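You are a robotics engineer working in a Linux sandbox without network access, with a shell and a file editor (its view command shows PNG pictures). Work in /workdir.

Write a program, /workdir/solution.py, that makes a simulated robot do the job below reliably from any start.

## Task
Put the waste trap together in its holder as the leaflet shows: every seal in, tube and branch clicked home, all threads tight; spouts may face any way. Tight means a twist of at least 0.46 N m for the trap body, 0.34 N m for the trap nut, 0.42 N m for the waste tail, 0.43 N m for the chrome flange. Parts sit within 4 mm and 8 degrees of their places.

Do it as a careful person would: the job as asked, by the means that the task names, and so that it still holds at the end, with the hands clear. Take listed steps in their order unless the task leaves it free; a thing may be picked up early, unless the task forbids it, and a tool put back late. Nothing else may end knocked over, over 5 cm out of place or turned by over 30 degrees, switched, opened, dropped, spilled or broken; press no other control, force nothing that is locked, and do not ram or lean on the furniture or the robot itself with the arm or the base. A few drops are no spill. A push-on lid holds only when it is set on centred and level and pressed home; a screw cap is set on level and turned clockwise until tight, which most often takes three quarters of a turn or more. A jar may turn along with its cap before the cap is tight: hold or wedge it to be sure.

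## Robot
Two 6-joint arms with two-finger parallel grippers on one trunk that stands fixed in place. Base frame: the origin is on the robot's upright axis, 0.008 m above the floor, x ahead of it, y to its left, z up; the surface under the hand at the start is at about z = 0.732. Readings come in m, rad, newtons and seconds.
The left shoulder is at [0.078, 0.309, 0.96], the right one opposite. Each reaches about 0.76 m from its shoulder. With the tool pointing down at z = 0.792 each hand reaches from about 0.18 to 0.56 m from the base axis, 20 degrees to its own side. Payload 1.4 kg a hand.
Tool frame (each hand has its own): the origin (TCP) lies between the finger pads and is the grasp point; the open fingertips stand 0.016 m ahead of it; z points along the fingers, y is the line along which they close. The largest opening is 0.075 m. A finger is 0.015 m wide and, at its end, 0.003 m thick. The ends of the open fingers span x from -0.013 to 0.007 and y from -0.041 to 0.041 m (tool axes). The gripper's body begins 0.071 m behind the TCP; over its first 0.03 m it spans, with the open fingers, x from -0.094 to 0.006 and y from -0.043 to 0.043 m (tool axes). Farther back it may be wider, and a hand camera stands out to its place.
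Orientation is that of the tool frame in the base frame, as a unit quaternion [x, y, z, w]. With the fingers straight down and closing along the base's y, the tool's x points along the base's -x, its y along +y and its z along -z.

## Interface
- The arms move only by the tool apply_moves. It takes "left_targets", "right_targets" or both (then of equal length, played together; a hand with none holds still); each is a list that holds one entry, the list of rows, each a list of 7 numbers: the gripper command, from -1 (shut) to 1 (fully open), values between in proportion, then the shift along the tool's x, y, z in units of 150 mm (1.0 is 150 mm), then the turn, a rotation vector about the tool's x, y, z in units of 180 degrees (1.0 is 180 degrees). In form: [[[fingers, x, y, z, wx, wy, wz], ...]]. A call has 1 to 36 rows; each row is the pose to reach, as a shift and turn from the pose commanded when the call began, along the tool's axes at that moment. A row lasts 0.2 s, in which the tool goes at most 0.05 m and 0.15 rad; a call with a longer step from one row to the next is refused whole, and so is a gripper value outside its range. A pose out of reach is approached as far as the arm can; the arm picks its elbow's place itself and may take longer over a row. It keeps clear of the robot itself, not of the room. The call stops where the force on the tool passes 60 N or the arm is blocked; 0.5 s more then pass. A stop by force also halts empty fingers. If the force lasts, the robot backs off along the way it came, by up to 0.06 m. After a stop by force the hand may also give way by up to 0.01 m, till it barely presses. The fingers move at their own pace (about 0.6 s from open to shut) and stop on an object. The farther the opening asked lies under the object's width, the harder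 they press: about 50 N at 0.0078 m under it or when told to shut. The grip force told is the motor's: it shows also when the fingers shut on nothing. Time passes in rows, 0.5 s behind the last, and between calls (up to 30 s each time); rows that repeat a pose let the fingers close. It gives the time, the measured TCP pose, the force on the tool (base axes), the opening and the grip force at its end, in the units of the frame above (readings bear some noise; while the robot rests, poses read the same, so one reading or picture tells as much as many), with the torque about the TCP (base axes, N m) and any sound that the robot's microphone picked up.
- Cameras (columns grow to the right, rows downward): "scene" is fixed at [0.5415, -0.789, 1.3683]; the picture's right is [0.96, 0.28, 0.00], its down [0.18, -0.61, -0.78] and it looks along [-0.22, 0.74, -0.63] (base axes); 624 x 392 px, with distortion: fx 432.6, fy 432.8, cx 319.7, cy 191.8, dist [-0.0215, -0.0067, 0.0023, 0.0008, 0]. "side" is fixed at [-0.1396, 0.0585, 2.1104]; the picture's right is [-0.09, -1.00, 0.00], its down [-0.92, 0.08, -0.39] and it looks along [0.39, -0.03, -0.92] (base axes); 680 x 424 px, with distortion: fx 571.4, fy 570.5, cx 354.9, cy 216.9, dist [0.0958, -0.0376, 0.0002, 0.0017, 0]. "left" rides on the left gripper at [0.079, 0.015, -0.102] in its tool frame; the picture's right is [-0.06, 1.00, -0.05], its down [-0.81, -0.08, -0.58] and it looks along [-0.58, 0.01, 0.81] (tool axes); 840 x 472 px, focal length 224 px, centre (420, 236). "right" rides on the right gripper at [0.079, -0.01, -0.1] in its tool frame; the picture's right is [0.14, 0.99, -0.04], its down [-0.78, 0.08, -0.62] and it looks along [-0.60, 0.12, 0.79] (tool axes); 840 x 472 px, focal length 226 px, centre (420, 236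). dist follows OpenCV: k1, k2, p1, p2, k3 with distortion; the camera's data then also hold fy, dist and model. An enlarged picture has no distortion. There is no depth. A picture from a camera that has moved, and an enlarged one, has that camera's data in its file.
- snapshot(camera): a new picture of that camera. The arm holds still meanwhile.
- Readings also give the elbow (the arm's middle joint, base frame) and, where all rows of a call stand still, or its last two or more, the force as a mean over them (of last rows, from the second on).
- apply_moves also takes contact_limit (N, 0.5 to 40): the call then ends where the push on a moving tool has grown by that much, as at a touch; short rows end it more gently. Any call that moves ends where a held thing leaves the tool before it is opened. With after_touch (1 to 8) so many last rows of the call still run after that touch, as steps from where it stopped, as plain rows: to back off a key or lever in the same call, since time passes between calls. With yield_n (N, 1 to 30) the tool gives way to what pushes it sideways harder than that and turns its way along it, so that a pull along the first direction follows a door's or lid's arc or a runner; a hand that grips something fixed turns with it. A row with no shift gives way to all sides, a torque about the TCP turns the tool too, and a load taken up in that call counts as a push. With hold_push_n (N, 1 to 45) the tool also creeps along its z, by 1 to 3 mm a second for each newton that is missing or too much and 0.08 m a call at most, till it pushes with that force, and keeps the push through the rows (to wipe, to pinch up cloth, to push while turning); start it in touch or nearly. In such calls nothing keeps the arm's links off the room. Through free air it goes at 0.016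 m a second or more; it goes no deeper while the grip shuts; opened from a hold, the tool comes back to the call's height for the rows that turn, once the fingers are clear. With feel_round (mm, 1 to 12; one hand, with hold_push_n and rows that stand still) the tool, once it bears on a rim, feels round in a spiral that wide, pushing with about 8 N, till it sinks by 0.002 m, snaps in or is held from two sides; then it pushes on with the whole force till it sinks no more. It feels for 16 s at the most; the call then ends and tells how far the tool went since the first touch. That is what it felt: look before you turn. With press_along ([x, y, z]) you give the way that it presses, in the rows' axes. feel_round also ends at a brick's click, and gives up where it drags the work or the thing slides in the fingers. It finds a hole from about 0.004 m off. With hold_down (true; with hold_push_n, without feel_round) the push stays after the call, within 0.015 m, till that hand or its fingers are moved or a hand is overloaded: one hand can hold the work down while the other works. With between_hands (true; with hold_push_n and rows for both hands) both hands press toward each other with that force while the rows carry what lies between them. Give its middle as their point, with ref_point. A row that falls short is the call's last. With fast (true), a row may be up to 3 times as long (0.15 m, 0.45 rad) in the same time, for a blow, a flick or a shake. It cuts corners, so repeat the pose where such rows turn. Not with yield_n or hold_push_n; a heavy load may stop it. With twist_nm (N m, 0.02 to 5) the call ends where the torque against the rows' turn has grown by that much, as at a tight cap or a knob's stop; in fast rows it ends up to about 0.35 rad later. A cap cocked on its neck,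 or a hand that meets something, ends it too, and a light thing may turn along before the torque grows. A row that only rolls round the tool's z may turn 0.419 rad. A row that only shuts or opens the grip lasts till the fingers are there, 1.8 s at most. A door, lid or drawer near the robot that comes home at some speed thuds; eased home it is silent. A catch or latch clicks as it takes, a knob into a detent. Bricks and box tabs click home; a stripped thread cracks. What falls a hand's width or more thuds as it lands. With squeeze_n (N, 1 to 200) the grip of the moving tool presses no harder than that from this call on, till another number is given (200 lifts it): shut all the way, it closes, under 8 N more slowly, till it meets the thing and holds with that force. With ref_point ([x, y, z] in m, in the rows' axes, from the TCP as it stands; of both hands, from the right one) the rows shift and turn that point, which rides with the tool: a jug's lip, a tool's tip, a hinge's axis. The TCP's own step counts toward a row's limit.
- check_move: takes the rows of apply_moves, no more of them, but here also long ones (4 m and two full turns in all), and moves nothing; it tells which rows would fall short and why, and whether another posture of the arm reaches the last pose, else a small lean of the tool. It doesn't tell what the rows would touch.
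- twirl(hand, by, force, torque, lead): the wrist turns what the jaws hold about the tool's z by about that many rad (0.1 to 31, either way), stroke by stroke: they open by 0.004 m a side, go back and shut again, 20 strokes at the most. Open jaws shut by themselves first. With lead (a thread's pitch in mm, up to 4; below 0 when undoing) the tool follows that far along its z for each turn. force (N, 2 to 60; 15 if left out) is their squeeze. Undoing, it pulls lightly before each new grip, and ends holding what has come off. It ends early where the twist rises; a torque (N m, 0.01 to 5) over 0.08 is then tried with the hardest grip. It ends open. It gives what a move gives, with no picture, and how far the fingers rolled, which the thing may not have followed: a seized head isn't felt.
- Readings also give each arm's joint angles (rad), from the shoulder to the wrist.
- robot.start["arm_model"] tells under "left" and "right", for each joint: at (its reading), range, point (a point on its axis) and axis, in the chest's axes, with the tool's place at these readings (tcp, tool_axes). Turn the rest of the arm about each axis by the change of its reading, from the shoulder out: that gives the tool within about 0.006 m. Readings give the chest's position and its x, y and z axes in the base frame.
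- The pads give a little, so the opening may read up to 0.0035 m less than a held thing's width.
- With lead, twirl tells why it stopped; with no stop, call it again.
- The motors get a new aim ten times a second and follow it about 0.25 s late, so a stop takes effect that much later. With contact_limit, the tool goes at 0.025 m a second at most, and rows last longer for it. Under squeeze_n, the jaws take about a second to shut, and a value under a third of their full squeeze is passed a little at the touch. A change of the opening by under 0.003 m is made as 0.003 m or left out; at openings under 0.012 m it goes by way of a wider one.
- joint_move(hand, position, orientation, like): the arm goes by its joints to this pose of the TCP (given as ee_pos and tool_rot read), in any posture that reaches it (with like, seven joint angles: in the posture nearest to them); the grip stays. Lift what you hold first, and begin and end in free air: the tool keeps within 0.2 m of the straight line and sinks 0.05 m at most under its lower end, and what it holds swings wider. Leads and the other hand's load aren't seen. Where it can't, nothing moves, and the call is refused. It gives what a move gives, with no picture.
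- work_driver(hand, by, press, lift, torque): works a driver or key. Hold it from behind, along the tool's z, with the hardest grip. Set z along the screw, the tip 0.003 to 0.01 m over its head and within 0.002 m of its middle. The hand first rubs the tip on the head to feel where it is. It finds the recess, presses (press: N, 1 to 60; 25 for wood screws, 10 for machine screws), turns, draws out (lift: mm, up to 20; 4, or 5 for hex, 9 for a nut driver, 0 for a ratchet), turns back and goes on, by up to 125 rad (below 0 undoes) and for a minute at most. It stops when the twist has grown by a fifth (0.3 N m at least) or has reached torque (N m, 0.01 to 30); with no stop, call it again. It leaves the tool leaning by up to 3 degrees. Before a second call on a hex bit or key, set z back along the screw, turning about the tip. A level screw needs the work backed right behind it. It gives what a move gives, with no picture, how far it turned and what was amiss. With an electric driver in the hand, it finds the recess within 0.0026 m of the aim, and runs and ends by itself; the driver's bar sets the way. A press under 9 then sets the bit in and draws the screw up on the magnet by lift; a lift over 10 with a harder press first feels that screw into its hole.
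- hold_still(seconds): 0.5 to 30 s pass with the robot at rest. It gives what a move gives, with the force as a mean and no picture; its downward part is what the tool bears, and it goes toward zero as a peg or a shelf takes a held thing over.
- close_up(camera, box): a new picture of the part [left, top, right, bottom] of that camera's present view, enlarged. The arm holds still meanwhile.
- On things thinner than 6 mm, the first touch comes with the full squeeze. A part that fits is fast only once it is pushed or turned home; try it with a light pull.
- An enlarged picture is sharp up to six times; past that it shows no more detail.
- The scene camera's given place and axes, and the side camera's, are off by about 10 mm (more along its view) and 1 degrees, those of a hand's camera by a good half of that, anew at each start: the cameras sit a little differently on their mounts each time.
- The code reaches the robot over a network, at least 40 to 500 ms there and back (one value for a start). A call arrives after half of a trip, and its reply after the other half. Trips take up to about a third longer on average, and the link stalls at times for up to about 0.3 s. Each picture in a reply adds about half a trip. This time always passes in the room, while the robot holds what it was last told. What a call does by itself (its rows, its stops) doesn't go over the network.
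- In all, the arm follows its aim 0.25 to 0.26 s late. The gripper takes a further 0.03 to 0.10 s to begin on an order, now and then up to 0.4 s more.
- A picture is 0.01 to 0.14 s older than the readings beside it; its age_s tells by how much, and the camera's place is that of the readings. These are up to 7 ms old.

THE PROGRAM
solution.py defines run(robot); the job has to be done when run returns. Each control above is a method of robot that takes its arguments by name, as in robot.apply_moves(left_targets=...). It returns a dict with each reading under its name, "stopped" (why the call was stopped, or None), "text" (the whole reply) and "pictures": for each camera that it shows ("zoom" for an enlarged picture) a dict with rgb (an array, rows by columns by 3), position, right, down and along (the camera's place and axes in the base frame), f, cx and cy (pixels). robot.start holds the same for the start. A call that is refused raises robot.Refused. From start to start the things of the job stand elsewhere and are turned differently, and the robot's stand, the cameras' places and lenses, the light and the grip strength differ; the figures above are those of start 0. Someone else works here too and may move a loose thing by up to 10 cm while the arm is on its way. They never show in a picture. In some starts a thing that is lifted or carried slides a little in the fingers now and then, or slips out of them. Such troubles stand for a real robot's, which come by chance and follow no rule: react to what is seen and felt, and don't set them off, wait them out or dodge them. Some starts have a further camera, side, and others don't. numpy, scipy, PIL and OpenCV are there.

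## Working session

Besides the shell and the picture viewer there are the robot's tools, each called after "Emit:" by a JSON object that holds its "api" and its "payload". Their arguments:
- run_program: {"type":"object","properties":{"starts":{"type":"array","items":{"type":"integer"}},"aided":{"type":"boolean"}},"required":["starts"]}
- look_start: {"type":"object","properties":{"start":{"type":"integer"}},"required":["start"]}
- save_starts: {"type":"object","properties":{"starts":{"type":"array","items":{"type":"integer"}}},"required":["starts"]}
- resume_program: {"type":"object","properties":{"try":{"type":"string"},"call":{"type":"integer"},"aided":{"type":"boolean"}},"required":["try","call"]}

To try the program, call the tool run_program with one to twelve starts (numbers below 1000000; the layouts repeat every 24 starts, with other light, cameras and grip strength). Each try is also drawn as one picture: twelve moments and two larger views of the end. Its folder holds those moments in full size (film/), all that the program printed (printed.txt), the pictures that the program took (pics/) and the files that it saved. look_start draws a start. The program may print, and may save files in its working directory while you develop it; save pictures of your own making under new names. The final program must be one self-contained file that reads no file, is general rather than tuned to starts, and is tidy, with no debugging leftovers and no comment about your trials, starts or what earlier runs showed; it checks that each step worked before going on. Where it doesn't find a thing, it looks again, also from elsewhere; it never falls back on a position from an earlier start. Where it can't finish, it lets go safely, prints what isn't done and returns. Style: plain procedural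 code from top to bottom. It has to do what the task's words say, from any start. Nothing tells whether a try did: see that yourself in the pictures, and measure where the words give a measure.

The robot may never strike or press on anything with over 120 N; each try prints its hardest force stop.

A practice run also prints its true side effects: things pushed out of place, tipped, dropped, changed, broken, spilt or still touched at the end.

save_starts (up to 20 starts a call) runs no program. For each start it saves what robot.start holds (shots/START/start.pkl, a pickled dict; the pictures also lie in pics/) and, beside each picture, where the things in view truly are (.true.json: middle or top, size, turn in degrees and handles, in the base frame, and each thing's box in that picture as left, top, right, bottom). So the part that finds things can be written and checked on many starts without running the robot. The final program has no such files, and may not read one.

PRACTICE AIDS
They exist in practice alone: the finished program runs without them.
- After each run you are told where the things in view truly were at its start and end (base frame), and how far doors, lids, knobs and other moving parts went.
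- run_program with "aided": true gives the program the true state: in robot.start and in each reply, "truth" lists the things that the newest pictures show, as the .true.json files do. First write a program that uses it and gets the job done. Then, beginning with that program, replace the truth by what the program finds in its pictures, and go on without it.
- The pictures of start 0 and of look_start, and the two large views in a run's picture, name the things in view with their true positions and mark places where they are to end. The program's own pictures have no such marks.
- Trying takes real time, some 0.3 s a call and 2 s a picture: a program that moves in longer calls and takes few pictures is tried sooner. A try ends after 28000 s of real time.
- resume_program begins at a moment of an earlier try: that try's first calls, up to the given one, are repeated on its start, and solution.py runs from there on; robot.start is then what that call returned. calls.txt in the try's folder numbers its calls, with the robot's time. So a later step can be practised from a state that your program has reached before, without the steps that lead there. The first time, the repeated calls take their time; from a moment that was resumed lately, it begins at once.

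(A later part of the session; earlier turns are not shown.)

```bash
cd /workdir; cat src/a_kin.py src/b_arm.py src/d_shape.py; cat dev/e12.py dev/dbg.py dev/mk.sh
```

```text
import cv2
import numpy as np
from scipy import ndimage
from scipy.optimize import linear_sum_assignment
from scipy.spatial.transform import Rotation

MM = 0.001
DEG = np.pi / 180
UP = np.array([0.0, 0.0, 1.0])
HANDS = ("left", "right")
SIDE = {"left": 1, "right": -1}
FULL_GAP = 0.075
PINCH = np.array([0.0, 0.0, 0.008])  # the spot between the pads through which a held part's axis runs

# Arm: swing, shoulder, elbow, wrist pitch, wrist yaw, roll (the same signs for both arms).
UPPER_ARM, FOREARM, ELBOW_KINK = 0.264, 0.2522, 0.2402
WRIST_LINK, HAND_LINK, HAND_OFFSET = 0.074, 0.1664, 0.044
JOINT_LOW = np.array([-2.0, -1.536, 0.45, -1.536, -1.536, -2.059])
JOINT_HIGH = np.array([2.0, 2.059, 3.054, 1.536, 1.536, 2.059])

# What the program knows: the robot, its last reply, the hands, the board and the parts.
world = {}


# ---------------------------------------------------------------- geometry

def unit(v):
    return v / np.maximum(np.linalg.norm(v, axis=-1, keepdims=True), 1e-12)


def turn(vector):
    return Rotation.from_rotvec(vector).as_matrix()


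def turn_vector(matrix):
    return Rotation.from_matrix(matrix).as_rotvec()


def heading(angle):
    return np.stack([np.cos(angle), np.sin(angle), 0.0 * angle], -1)


def azimuth_of(vector):
    return np.arctan2(vector[..., 1], vector[..., 0])


def tool_axes(azimuth, lean):
    """Tool axes with a level closing line; the fingers lean from straight down toward the azimuth."""
    azimuth, lean = np.broadcast_arrays(np.asarray(azimuth, float), np.asarray(lean, float))
    ahead, cos, sin = heading(azimuth), np.cos(lean)[..., None], np.sin(lean)[..., None]
    return np.stack([-cos * ahead - sin * UP, heading(azimuth + np.pi / 2), sin * ahead - cos * UP], -1)


def shoulder(hand):
    return np.array([0.06, 0.3 * SIDE[hand], 0.96])


def arm_at(hand, q):
    """Tool position, tool axes, and the shoulder, elbow, wrist and hand joints' places."""
    swing, lift, bend, pitch, yaw, roll = np.moveaxis(np.asarray(q, float), -1, 0)
    out, across = heading(swing), heading(swing + np.pi / 2)

    def direction(angle):
        return np.sin(angle)[..., None] * out + np.cos(angle)[..., None] * UP

    root = shoulder(hand) + 0.02 * out
    elbow = root + UPPER_ARM * direction(lift)
    wrist = elbow + FOREARM * direction(lift + bend - ELBOW_KINK)
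    link, level_x = direction(lift + bend + pitch), direction(lift + bend + pitch + np.pi / 2)
    knuckle = wrist + WRIST_LINK * link
    z = np.cos(yaw)[..., None] * link + np.sin(yaw)[..., None] * across
    x = np.cos(roll)[..., None] * level_x + np.sin(roll)[..., None] * np.cross(z, level_x)
    axes = np.stack([x, np.cross(z, x), z], -1)
    return knuckle + HAND_LINK * z + HAND_OFFSET * x, axes, np.stack([root, elbow, wrist, knuckle], -2)


def joints_for(hand, position, axes):
    x, z = axes[..., 0], axes[..., 2]
    knuckle = position - HAND_LINK * z - HAND_OFFSET * x - shoulder(hand)
    swing = azimuth_of(knuckle)
    out, across = heading(swing), heading(swing + np.pi / 2)
    yaw = np.arcsin(np.clip((z * across).sum(-1), -1, 1))
    link = np.arctan2((z * out).sum(-1), z[..., 2])
    link = np.where(link < -np.pi / 4, link + 2 * np.pi, link)
    far = (knuckle * out).sum(-1) - 0.02 - WRIST_LINK * np.sin(link)
    high = knuckle[..., 2] - WRIST_LINK * np.cos(link)
    bend = np.arccos(np.clip((far ** 2 + high ** 2 - UPPER_ARM ** 2 - FOREARM ** 2) / (2 * UPPER_ARM * FOREARM), -1, 1))
    lift = np.arctan2(far, high) - np.arctan2(FOREARM * np.sin(bend), UPPER_ARM + FOREARM * np.cos(bend))
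    level_x = np.cos(link)[..., None] * out - np.sin(link)[..., None] * UP
    roll = np.arctan2((x * np.cross(z, level_x)).sum(-1), (x * level_x).sum(-1))
    return np.stack([swing, lift, bend + ELBOW_KINK, link - lift - bend - ELBOW_KINK, yaw, roll], -1)


def joint_room(q):
    """How far, in rad, the joint that is nearest to an end of its range is from it."""
    return np.minimum(q - JOINT_LOW, JOINT_HIGH - q).min(-1)


# ---------------------------------------------------------------- readings and motion

JOINT_STIFFNESS = np.array([80.0, 80.0, 80.0, 10.0, 10.0, 10.0])  # N m per rad by which the command leads a joint
JOINT_LAG = np.array([0.22, 0.78, 0.66, 0.44, 0.4, 0.42]) * DEG  # how far friction holds a joint back
JOINT_DROOP = np.array([0, 0.18, 0.2, 0, 0, 0]) * DEG
JOINT_PLAY = np.array([0.17, 0, 0, 0, 0, 0]) * DEG  # how far a link that gravity does not load trails its motor
JOINT_SAG = (0.5, 1.9, 2.1)  # degrees per metre of lever, for shoulder, elbow and wrist
FINE_JOINTS = [1, 3, 4]  # the joints that take small steps well
WIND_UP = 0.05  # the gears give by this share of the command's lead


def call(control, **arguments):
    reply = getattr(world["robot"], control)(**arguments)
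    if "time_s" in reply:
        world["reply"] = reply
    sounds = "".join(line for line in reply["text"].splitlines() if line.startswith("heard"))
    world.update(heard=world["heard"] + sounds, popped=world["popped"] or "pop" in sounds)
    return reply


def clicked():
    return "snap" in world["heard"] or "click" in world["heard"]


def reading(hand, name):
    return np.array(world["reply"][f"{hand}_{name}"], float)


def read_joints(hand):
    return joints_for(hand, reading(hand, "ee_pos"), Rotation.from_quat(reading(hand, "tool_rot")).as_matrix())


def trailing(hand):
    """How far the links are behind their motors."""
    return world[hand]["play"] + WIND_UP * (world[hand]["aim"] - read_joints(hand))


def joint_errors(hand, q, fit):
    """What the true joint angles have beyond the motors' readings: zero offsets and sag."""
    _, axes, (root, elbow, wrist, knuckle) = arm_at(hand, q)
    out, weight = heading(q[0]), knuckle + 0.06 * axes[:, 2]
    levers = np.array([0.0, (0.6 * elbow + 0.6 * wrist + weight - 2.2 * root) @ out,
                       (0.5 * wrist + weight - 1.5 * elbow) @ out, (weight - wrist) @ out, 0.0, 0.0])
    return DEG * (fit[:6] + levers * np.array([0.0, *fit[12:15], 0.0, 0.0]))


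def true_joints(hand):
    q = read_joints(hand) - trailing(hand)
    return q + joint_errors(hand, q, world[hand]["fit"])


def true_pose(hand):
    return arm_at(hand, true_joints(hand))[:2]


def motor_joints(hand, q):
    fit = world[hand]["fit"]
    return q - joint_errors(hand, q - joint_errors(hand, q, fit), fit)


def command(hand, waypoints, gap=None, grip=None, speed=1.0, rest=0, **options):
    """Lead the commanded joints through the waypoints, and return why the motion was stopped, if it was.

    The fingers go to the opening grip before the arm moves, or to the opening gap on the way.
    """
    state = world[hand]
    state["gap"] = next(opening for opening in (grip, gap, state["gap"]) if opening is not None)
    line = [state["aim"]] * (1 if grip is None else 2)
    for q in waypoints:
        q = np.clip(q + max(JOINT_LOW[2] - q[2], 0) * np.array([0, -0.5, 1, -0.5, 0, 0]), JOINT_LOW, JOINT_HIGH)
        positions, axes, _ = arm_at(hand, np.linspace(line[-1], q, 9))
        shift = np.linalg.norm(np.diff(positions, axis=0), axis=1).max()
        swing = np.linalg.norm(turn_vector(axes[1:] @ axes[:-1].transpose(0, 2, 1)), axis=1).max()
        steps = max(1, int(np.ceil(8 * max(shift / 0.045, swing / 0.14) / speed)))
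        line += list(np.linspace(line[-1], q, steps + 1)[1:])
    line = line[1:] + [line[-1]] * rest
    for first in range(0, len(line), 36):
        chunk = np.array(line[first:first + 36])
        origin, frame, _ = arm_at(hand, state["aim"])
        positions, axes, _ = arm_at(hand, chunk)
        rows = np.c_[np.full(len(chunk), 2 * state["gap"] / FULL_GAP - 1), (positions - origin) @ frame / 0.15,
                     turn_vector(frame.T @ axes) / np.pi]
        reply = call("apply_moves", **{f"{hand}_targets": [rows.tolist()]}, **options)
        for aim in chunk:
            lead = state["lead"] + aim - state["aim"]
            state.update(aim=aim, lead=np.clip(lead, -JOINT_LAG, JOINT_LAG))
            state["play"] = np.clip(state["play"] + lead - state["lead"], -JOINT_PLAY, JOINT_PLAY)
        for each in HANDS if reply["stopped"] else ():
            world[each].update(aim=read_joints(each), lead=0.0, stopped=True)
        check_hold(hand)
        if reply["stopped"] or "leant on" in reply["text"]:
            return reply["stopped"] or "the arm leant on something"
    return None


def renew_command(hand):
    """After a stop the commanded pose is only roughly known. In free air, set it to the pose that is read."""
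    q = read_joints(hand)
    try:
        call("joint_move", hand=hand, position=reading(hand, "ee_pos").tolist(), orientation=reading(hand, "tool_rot").tolist(),
             like=reading(hand, "joint angles").tolist())
    except world["robot"].Refused:
        return
    world[hand].update(aim=q, lead=0.0, stopped=False)


def work_point(hand, q):
    """Where the held part's foot is, or else the spot between the fingertips."""
    position, axes, _ = arm_at(hand, q)
    return position + axes @ (world[hand]["load"]["foot"] if world[hand]["load"] else PINCH)


def jacobian(hand, q):
    """How the work point moves with each joint."""
    return (work_point(hand, q + 1e-5 * np.eye(6)) - work_point(hand, q)).T / 1e-5


def fine_step(hand, q, shift, joints=FINE_JOINTS):
    """The turns of some joints that shift the work point; two joints see to the level part of the shift only."""
    step = np.zeros(6)
    step[joints] = np.linalg.lstsq(jacobian(hand, q)[:len(joints), joints], shift[:len(joints)], rcond=0.1)[0]
    return step


def without_jerks(hand, waypoints):
    """Swing and elbow jerk when they are asked for a small step: leave such steps to shoulder and wrist."""
    path, now = np.array(waypoints), true_joints(hand)
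    for joint in np.eye(6)[[0, 2]]:
        spared = (path - now) * joint
        other = path - spared + [fine_step(hand, q, jacobian(hand, q) @ step) for q, step in zip(path, spared)]
        askew = np.linalg.norm(arm_at(hand, other)[1][..., 2] - arm_at(hand, path)[1][..., 2], axis=1).max()
        if askew < 1.5 * DEG and np.abs(work_point(hand, other) - work_point(hand, path)).max() < 0.5 * MM:
            path = other
    return path


def effort(hand, q, push, twist):
    """The lead with which the joints press down with a push (N) and turn clockwise with a twist (N m).

    The push is aimed a little outward, because the arm draws back as the work gives.
    """
    upright = turn_vector(arm_at(hand, q + 1e-5 * np.eye(6))[1] @ arm_at(hand, q)[1].T)[:, 2] / 1e-5
    force = 0.05 * max(push - 10, 0) * heading(q[0]) - push * UP
    return (force @ jacobian(hand, q) - twist * upright) / JOINT_STIFFNESS


def go(hand, waypoints, push=0.0, twist=0.0, **options):
    """Move through true joint angles, leading each joint by what its friction holds back."""
    path, last = [], read_joints(hand) - trailing(hand)
    way = np.clip((world[hand]["aim"] - last + JOINT_DROOP) / (JOINT_LAG + JOINT_PLAY), -1, 1)
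    for q, force, torque, _ in zip(without_jerks(hand, waypoints), *np.broadcast_arrays(push, twist, range(len(waypoints)))):
        motors = motor_joints(hand, q)
        way, last = np.clip(way + (motors - last) / (0.12 * DEG), -1, 1), motors
        path.append(motors + (JOINT_LAG + JOINT_PLAY) * way - JOINT_DROOP + effort(hand, q, force, torque))
    return command(hand, path, **options)


def miss(hand, q):
    """The way from the work point to where the true joint angles q would have it."""
    return work_point(hand, q) - work_point(hand, true_joints(hand))


def is_at(hand, q, sideways, upward):
    way = miss(hand, q)
    return np.hypot(*way[:2]) < sideways * MM and abs(way[2]) < upward * MM


def settle(hand, q, sideways=1.2, upward=1.6, tries=4):
    """Correct the command until the work point is within so many millimetres of where the joint angles q have it."""
    if not is_at(hand, q, 7, 9):
        go(hand, [q], speed=0.3)
    for _ in range(tries):
        if is_at(hand, q, sideways, upward):
            break
        joints = FINE_JOINTS[1:] if is_at(hand, q, np.inf, upward) else FINE_JOINTS
        step = np.clip(fine_step(hand, true_joints(hand), miss(hand, q), joints), -1.5 * DEG, 1.5 * DEG)
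        lead = world[hand]["aim"] - read_joints(hand) + JOINT_DROOP
        slack = np.clip(JOINT_LAG - lead * np.sign(step), 0, None) * np.sign(step)
        start = world[hand]["aim"] + slack * np.clip(np.abs(step) / (0.12 * DEG), 0, 1)
        if command(hand, [start + share * step for share in (0.4, 0.9)]):
            break


def rise(hand, height, **options):
    position, axes = true_pose(hand)
    for _ in range(3):
        start = true_pose(hand)[0]
        if not go(hand, [joints_for(hand, start + share * (position + height * UP - start), axes)
                         for share in (0.15, 0.5, 0.85, 1)], **options):
            break


def wake(robot):
    world.clear()
    world.update(robot=robot, reply=robot.start, heard="", popped=False, tipped=False, fitted=["trap cup"], missing=set(),
                 missed=[], refuted=[], spouts={})
    world["washer on bar"] = True
    for hand in HANDS:
        model, picture = robot.start["arm_model"][hand], robot.start["pictures"][hand]
        axes = Rotation.from_matrix(np.transpose(model["tool_axes"])).as_matrix()
        position = np.add(model["tcp"], robot.start["chest position"])
        world[hand] = dict(aim=read_joints(hand), lead=0.0, play=0.0, gap=FULL_GAP, load=None, stopped=False,
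                           fit=np.r_[np.zeros(12), JOINT_SAG], lens=picture,
                           mount=(axes.T @ (picture["position"] - position), axes.T @ told_axes(picture)))


# ---------------------------------------------------------------- cameras

def told_axes(picture):
    return Rotation.from_matrix(np.transpose([picture["right"], picture["down"], picture["along"]])).as_matrix()


def camera_on(hand, q, fit):
    """Place and axes of a hand's camera at true joint angles."""
    position, axes, _ = arm_at(hand, q)
    place, frame = world[hand]["mount"]
    axes = axes @ turn(fit[9:12] * DEG)
    return position + axes @ (place + fit[6:9] * MM), axes @ frame


def locate_camera(view, fit=None):
    hand, q = view["hand"], view["motors"]
    fit = world[hand]["fit"] if fit is None else fit
    view["q"] = q + joint_errors(hand, q, fit)
    view["place"], view["axes"] = camera_on(hand, view["q"], fit)
    return view


def project(view, points):
    """Array coordinates (column, row) of points in a view."""
    seen = (points - view["place"]) @ view["axes"]
    return view["f"] * seen[..., :2] / np.maximum(seen[..., 2:], 1e-6) + view["centre"]


def rays(view, pixels):
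    flat = (np.asarray(pixels, float) - view["centre"]) / view["f"]
    return unit(np.concatenate([flat, np.ones_like(flat[..., :1])], -1)) @ view["axes"].T


def look(hand, around=None):
    """A picture of the hand's camera, enlarged on the points given."""
    if around is None:
        picture = call("snapshot", camera=hand)["pictures"][hand]
    else:
        lens = world[hand]["lens"]
        size = np.array(lens["rgb"].shape[1::-1])
        wide = locate_camera(dict(hand=hand, motors=read_joints(hand), f=lens["f"], centre=size / 2))
        pixels = np.clip(project(wide, np.reshape(around, (-1, 3))), 0, size)
        half = size / 2 * np.clip((np.ptp(pixels, axis=0) / size).max(), 1 / 6, 0.95)
        middle = np.clip((pixels.min(0) + pixels.max(0)) / 2, half, size - half)
        box = [int(round(v)) for v in (*(middle - half), *(middle + half))]
        picture = call("close_up", camera=hand, box=box)["pictures"]["zoom"]
    place, frame = world[hand]["mount"]
    axes = told_axes(picture) @ frame.T
    return locate_camera(dict(hand=hand, rgb=picture["rgb"], f=picture["f"], gap=float(reading(hand, "finger_gap")),
                              centre=np.array([picture["cx"], picture["cy"]]) - 0.5,
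                              motors=joints_for(hand, picture["position"] - axes @ place, axes) - trailing(hand)))


# ---------------------------------------------------------------- the parts

def ring(inner, outer, height):
    return [(inner, 0), (outer, 0), (outer, height), (inner, height)]


# Half sections of the parts, (radius, height) in mm.
SECTIONS = {
    "trap cup": [(0, 18), (29.5, 18), (29.5, 36.2), (25.1, 36.2), (25.1, 51), (24.05, 52), (21.5, 52), (21.5, 19), (0, 19)],
    "black cup seal": ring(26.2, 29.5, 4),
    "trap body": [(26.2, 0), (29.5, 0), (29.5, 14), (27.5, 14), (27.5, 45), (22.5, 50), (20.55, 50), (20.55, 64), (19.45, 65),
                  (17.45, 65), (16.4, 64), (16.4, 30)],
    "dip tube": [(13.05, 0), (15, 0), (16, 1), (16, 69), (15, 70), (13.05, 70)],
    "red pipe seal": ring(17, 20, 5),
    "yellow slip ring": ring(17, 20, 4),
    "trap nut": [(21.7, 0), (25.5, 0), (25.5, 22), (23.5, 24), (16.55, 24), (16.55, 20.8), (21.7, 20.8)],
    "hose branch": [(16.6, 0), (20.5, 0), (20.5, 37), (25.5, 37), (25.5, 40), (20.6, 40), (20.6, 54.8), (19.45, 56), (14.4, 56),
                    (14.4, 20)],
    "blue washer": ring(21.65, 25.5, 4),
    "waste tail": [(21.7, 0), (25.5, 0), (25.5, 18), (19.5, 18), (19.5, 41), (18.5, 42), (17.45, 42), (16.4, 41), (16.4, 14),
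                   (21.7, 14)],
    "overflow collar": ring(20.3, 25.5, 20),
    "orange sink seal": ring(20.55, 27, 6),
    "chrome flange": [(12.85, 0), (15.4, 0), (15.4, 20), (29, 20), (29, 26.5), (27.4, 28), (16, 28), (12.85, 24.9)],
    "basin stopper": [(0, 0), (11.4, 0), (11.4, 9.8), (19, 9.8), (19, 12.8), (16.5, 14.9), (7.5, 14.9), (7.5, 25.9),
                      (5.9, 27.5), (0, 27.5)],
}

# Spouts: height of the centre line, radius, reach from the part's axis.
SPOUTS = {"trap body": (30 * MM, 14 * MM, 52 * MM), "hose branch": (20 * MM, 10 * MM, 48 * MM),
          "overflow collar": (10 * MM, 7.5 * MM, 45 * MM)}
# The tilts, in degrees, at which parts come to rest when they topple, where that is not flat on their sides.
TOPPLED = {"chrome flange": (56, 90), "basin stopper": (52, 131), "waste tail": (90, 104), "hose branch": (82,)}
# The thin rings are laid out on wooden bars.
RINGS = ("black cup seal", "red pipe seal", "yellow slip ring", "blue washer", "orange sink seal")
BAR_HEIGHT = 8 * MM
# Tints (see tint) and their spreads; the parts not listed are white.
WHITE = (0, -0.03, 5.3), (0.15, 0.18, 0.55)
GREY = (0, 0, 4.9), (0.15, 0.18, 0.42)
TINTS = {"black cup seal": ((-0.1, -0.16, 3.7), (0.36, 0.3, 0.55)), "basin stopper": ((-0.02, -0.06, 3.7), (0.36, 0.3, 0.55)),
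         "dip tube": GREY, "overflow collar": GREY,
         "chrome flange": ((0, -0.05, 5.1), (0.22, 0.28, 0.9)), "red pipe seal": ((1.0, -0.3, 4.3), (0.33, 0.6, 0.6)),
         "orange sink seal": ((0.5, -0.9, 5.05), (0.17, 0.7, 0.5)), "yellow slip ring": ((0.06, -0.8, 5.35), (0.13, 0.45, 0.5)),
         "blue washer": ((-0.65, 0.5, 4.8), (0.4, 0.25, 0.6)), "paper": ((0, -0.05, 5.45), (0.15, 0.18, 0.35)),
         "board": ((-0.7, -0.4, 4.6), (0.25, 0.3, 0.7))}
BOARD_HALF, BOARD_STEP, BOARD_COLOUR = np.array([0.1725, 0.38]), 10 * MM, np.array([70, 120, 85])
# In the leaflet's order: the part over or into whose rim each one goes, and how far under that rim its foot ends, in mm.
SEATS = {"black cup seal": ("trap cup", 16), "trap body": ("trap cup", 12.5), "dip tube": ("trap body", 26.5),
         "red pipe seal": ("dip tube", 43.5), "yellow slip ring": ("dip tube", 38.5), "trap nut": ("dip tube", 54),
         "hose branch": ("dip tube", 16), "blue washer": ("hose branch", 15.5), "waste tail": ("hose branch", 12),
         "overflow collar": ("waste tail", 23.7), "orange sink seal": ("waste tail", 3.7), "chrome flange": ("waste tail", 17.5),
         "basin stopper": ("chrome flange", 10)}
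# The radius, in mm, at which each part meets that rim.
BORES = {"black cup seal": 26.2, "trap body": 26.2, "dip tube": 16, "red pipe seal": 17, "yellow slip ring": 17, "trap nut": 16.5,
         "hose branch": 16.6, "blue washer": 21.6, "waste tail": 21.6, "overflow collar": 20.3, "orange sink seal": 20.6,
         "chrome flange": 15.4, "basin stopper": 11.4}
GOES_INSIDE = ("dip tube", "chrome flange", "basin stopper")
CLICKS = ("dip tube", "hose branch")
TIGHT = {"trap body": 0.46, "trap nut": 0.34, "waste tail": 0.42, "chrome flange": 0.43}
THREAD_LENGTH, THREAD_TURN = 6.5 * MM, 910 * DEG
MOUTHS = {"trap nut": 20.8 * MM}  # height of the edge that meets the rim, where this is not the foot
_survey = survey
def survey():
    s = int(os.getcwd().split('start')[-1]); f = '/workdir/dev/sv/%d.pkl' % s
    DBG.update(max=1400, verbose=0, w=200); DBG['truth'].update(truth_of(world['reply']))
    if os.path.exists(f) and 'gamma' in pickle.load(open(f, 'rb'))[1]['left']:
        w = pickle.load(open(f, 'rb'))[1]; world.update({k: w[k] for k in ('board', 'parts', 'bars')})
        for h in HANDS: world[h].update(fit=w[h]['fit'], gamma=w[h]['gamma']); go(h, [park_joints(h)], gap=.05)
    else:
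        views = _survey(); pickle.dump((0, slim()), open('sv.pkl', 'wb')); dbg_views(views)
        T = DBG['truth']; log('SURVEY', r1(world['left']['gamma'], 1, 2), 'min %.2f' % min(p['score'] for p in world['parts'].values()), 'off', [n for n, p in world['parts'].items() if n in T and np.linalg.norm((middle_of(p) - T[n]['centre'])[:2]) > .05], 'lacking', [n for n in SECTIONS if n not in world['parts']])
    log('BEGIN', time.strftime('%H:%M:%S')); checkpoint('survey')


import pickle, time, os
np.set_printoptions(precision=4, suppress=True, linewidth=170)
DBG = dict(n=0, truth={}, log=None, img=0)
def log(*a):
    if DBG['log'] is None: DBG['log'] = open('log.txt', 'w')
    print(*a, file=DBG['log'], flush=True)
def truth_of(reply): return {t['name']: t for t in reply.get('truth', [])}
def r1(v, k=1, d=1): return np.round(np.asarray(v) * k, d).tolist()
def rep(hand, tag=''):
    r = world['reply']; q = read_joints(hand); p = true_pose(hand)[0]
    if 'trap cup' in world.get('parts', {}): p = p - world['parts']['trap cup']['foot']
    log('#%d' % DBG['n'], tag, hand[0], 'p', r1(p, 1e3), 'a-q', r1(world[hand]['aim'] - q, 1 / DEG), 'F', r[hand + '_ft_force'], 'Tz', r[hand + '_ft_torque'][2], 'g', r1(r[hand + '_finger_gap'], 1e3), r[hand + '_gripper_force'], r.get('sound') or r.get('sounds') or '', (r['stopped'] or '')[:90])
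def slim(): return {k: v for k, v in world.items() if k not in ('robot', 'reply', 'filled', 'within')}
def pack(v, q=None):
    v = {k: x for k, x in v.items() if k not in ('tensor', 'maps', 'cache', 'match')}
    v['rgb'] = cv2.imencode('.png', v['rgb'])[1] if q is None else cv2.imencode('.jpg', v['rgb'], [cv2.IMWRITE_JPEG_QUALITY, q, cv2.IMWRITE_JPEG_SAMPLING_FACTOR, cv2.IMWRITE_JPEG_SAMPLING_FACTOR_444])[1]
    return v
def checkpoint(tag):
    pickle.dump((DBG['n'], slim()), open('ck%d.pkl' % DBG['n'], 'wb')); log('CHECKPOINT', DBG['n'], tag)
def restore(robot, path):
    DBG['n'], w = pickle.load(open(path, 'rb')); world.clear(); world.update(w); world.update(robot=robot, reply=robot.start); world.setdefault('missing', set()); world.setdefault('missed', []); world.setdefault('tipped', False); world.setdefault('popped', False); world.setdefault('refuted', []); world.setdefault('spouts', {})
_call = call
def call(control, **a):
    DBG['calls'] = DBG.get('calls', 0) + 1; assert DBG['calls'] < DBG.get('max', 400)
    r = _call(control, **a); DBG['n'] += 1; DBG['truth'].update(truth_of(r))
    for l in r.get('text', '').split('\n'):
        if control not in ('close_up', 'snapshot') and l and not l.startswith(('left', 'right', 'chest', 'time_s', 'stops so far')): log('#%d TEXT' % DBG['n'], l[:DBG.get('w', 90)])
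    return r
_measure = measure
def measure(parts, view, others=(), *a, **k):
    out, share = _measure(parts, view, others, *a, **k); os.makedirs('m', exist_ok=True); DBG['img'] += 1
    pickle.dump(dict(view=pack(view, 93), before=parts, after=out, others=others, share=share, truth=dict(DBG['truth']), args=(a, k)), open('m/%03d_%d.pkl' % (DBG['n'], DBG['img']), 'wb'))
    if DBG.get('verbose', 1): log('  measure', DBG['n'], parts[-1]['name'], 'moved', r1(middle_of(out[-1]) - middle_of(parts[-1]), 1e3), 'tilt', r1(out[-1]['axis'][:2], 1 / DEG), 'share %.2f' % share)
    return out, share
def rel(name):
    T = DBG['truth']
    if name not in T or name not in SEATS or 'trap cup' not in T or SEATS[name][0] not in T: return ''
    base = SEATS[name][0]
    return 'T %s t%s ct%s' % (r1(tpos(name)[0] - tpos(base)[0] - height_of(base) / MM * UP, 1, 0), T[name]['tilt'], T[base]['tilt'])
_settle = settle
def settle(hand, q, *a, **k):
    n = DBG['n']; F = turn(-q[0] * UP); e0 = miss(hand, q); r = _settle(hand, q, *a, **k); log('  settle', DBG['n'] - n, r1(F @ e0, -1e3), r1(F @ miss(hand, q), -1e3)); return r
def sounds():
    return [l[:120] for l in world['reply']['text'].split('\n') if not l.startswith(('left', 'right', 'chest', 'time_s', 'stopped'))] or ''
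def dbg_look(hand, name, tag):
    rep(hand, tag); part = held_part(hand) if world[hand]['load'] else seated(name); measure([part], look_at_joint(hand, part), upper_stack(), 2 * MM, 2 * MM); log('   ', rel(name), 'cup tilt', DBG['truth']['trap cup']['tilt'])
_see_joint = see_joint
def see_joint(hand):
    _see_joint(hand); n = world[hand]['load']['name']; h = held_part(hand); o = h['foot'] + MOUTHS.get(n, 0) * h['axis'] - rim_for(n)
    log('#%d joint' % DBG['n'], r1(o, 1e3), round(askew(h) / DEG), 'F', r1(reading(hand, 'ft_force'), 1, 0), 'ax', r1(stack_axis()[:2], 1 / DEG), rel(n))
_locate_ring = locate_ring
def locate_ring(guesses, view, others, *a, **k):
    part = guesses[0]; out, share = _locate_ring(guesses, view, others, *a, **k); os.makedirs('m', exist_ok=True); DBG['img'] += 1
    pickle.dump(dict(view=pack(view, 93), before=[part], after=[out], others=others, share=share, truth=dict(DBG['truth']), ring=rim_for(part['name'])), open('m/%03d_%d.pkl' % (DBG['n'], DBG['img']), 'wb'))
    return out, share
def yaws(): return 'yaws %s' % [DBG['truth'].get(n, {}).get('yaw') for n in ('trap cup', 'hose branch') if n in world['fitted']]
_pick = pick
def pick(hand, load):
    log('#%d PICK' % DBG['n'], load['name'], hand, 'lean %d' % round(load['lean'] / DEG), load['side'], 't %d' % world['reply']['time_s']); _pick(hand, load); l = world[hand]['load']
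    log('#%d picked' % DBG['n'], 'gap', r1(reading(hand, 'finger_gap'), 1e3), 'off', r1(middle_of(l) - middle_of(load), 1e3), r1(l['axis'] - load['axis'], 1 / DEG))
def tpos(name):
    T = DBG['truth']; t = T[name]; c = np.array(t['centre'], float)
    if name in SPOUTS: c = c - heading(t['yaw'] * DEG) * (t['size'][0] - t['size'][1]) / 2
    return (c - height_of(name) / 2 * UP - T['trap cup']['centre'] + 0.026 * UP) / MM, t['tilt']
_print = print
def print(*a, **k):
    if 'file' in k: _print(*a, **k)
    else: log('#%d ERR' % DBG['n'], *a)
_fit = fit
def fit(name):
    try: _fit(name)
    finally: log('RESULT', name, rel(name), 'seat', SEATS[name][1], 't %d' % world['reply']['time_s'], time.strftime('%H:%M:%S'))
    checkpoint(name)
def dbg_joint(hand):
    keep = dict(world['parts']), world[hand]['load']; log('   (dbg)'); see_joint(hand); world['parts'], world[hand]['load'] = keep
def dbg_views(views):
    pickle.dump(([pack(v, 93) for v in views], slim(), dict(DBG['truth'])), open('views%d.pkl' % DBG['n'], 'wb'))
def begin(robot):
    s = int(os.getcwd().split('start')[-1]); wake(robot); DBG['truth'].update(truth_of(robot.start)); f = '/workdir/dev/sv/%d.pkl' % s
    if os.path.exists(f):
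        w = pickle.load(open(f, 'rb'))[1]; world.update({k: w[k] for k in ('board', 'parts', 'bars')})
        for h in HANDS: world[h]['fit'] = w[h]['fit']; go(h, [park_joints(h)], gap=.05)
    else:
        survey(); pickle.dump((0, slim()), open('sv.pkl', 'wb'))
    log('BEGIN', time.strftime('%H:%M:%S')); return s
if 'run' in globals():
    _run = run
    def run(robot):
        import traceback
        try: _run(robot)
        except Exception: log('CRASH', traceback.format_exc()); _print('CRASH')
        log('SPOUTS', {n: round((azimuth_of(v) / DEG - DBG['truth'][n]['yaw'] + 180) % 360 - 180) for n, v in world['spouts'].items() if n in DBG['truth'] and n in SPOUTS})
        log('FINAL', {n.split()[0 if n in RINGS else -1]: rel(n) for n in SEATS if n in world['fitted']})
#!/bin/sh
# usage: mk.sh dev/eN.py  -> solution.py = src + debug hooks + experiment
cd /workdir; cat src/[a-z]_*.py dev/dbg.py "$@" > solution.py; python3 -m py_compile solution.py
```

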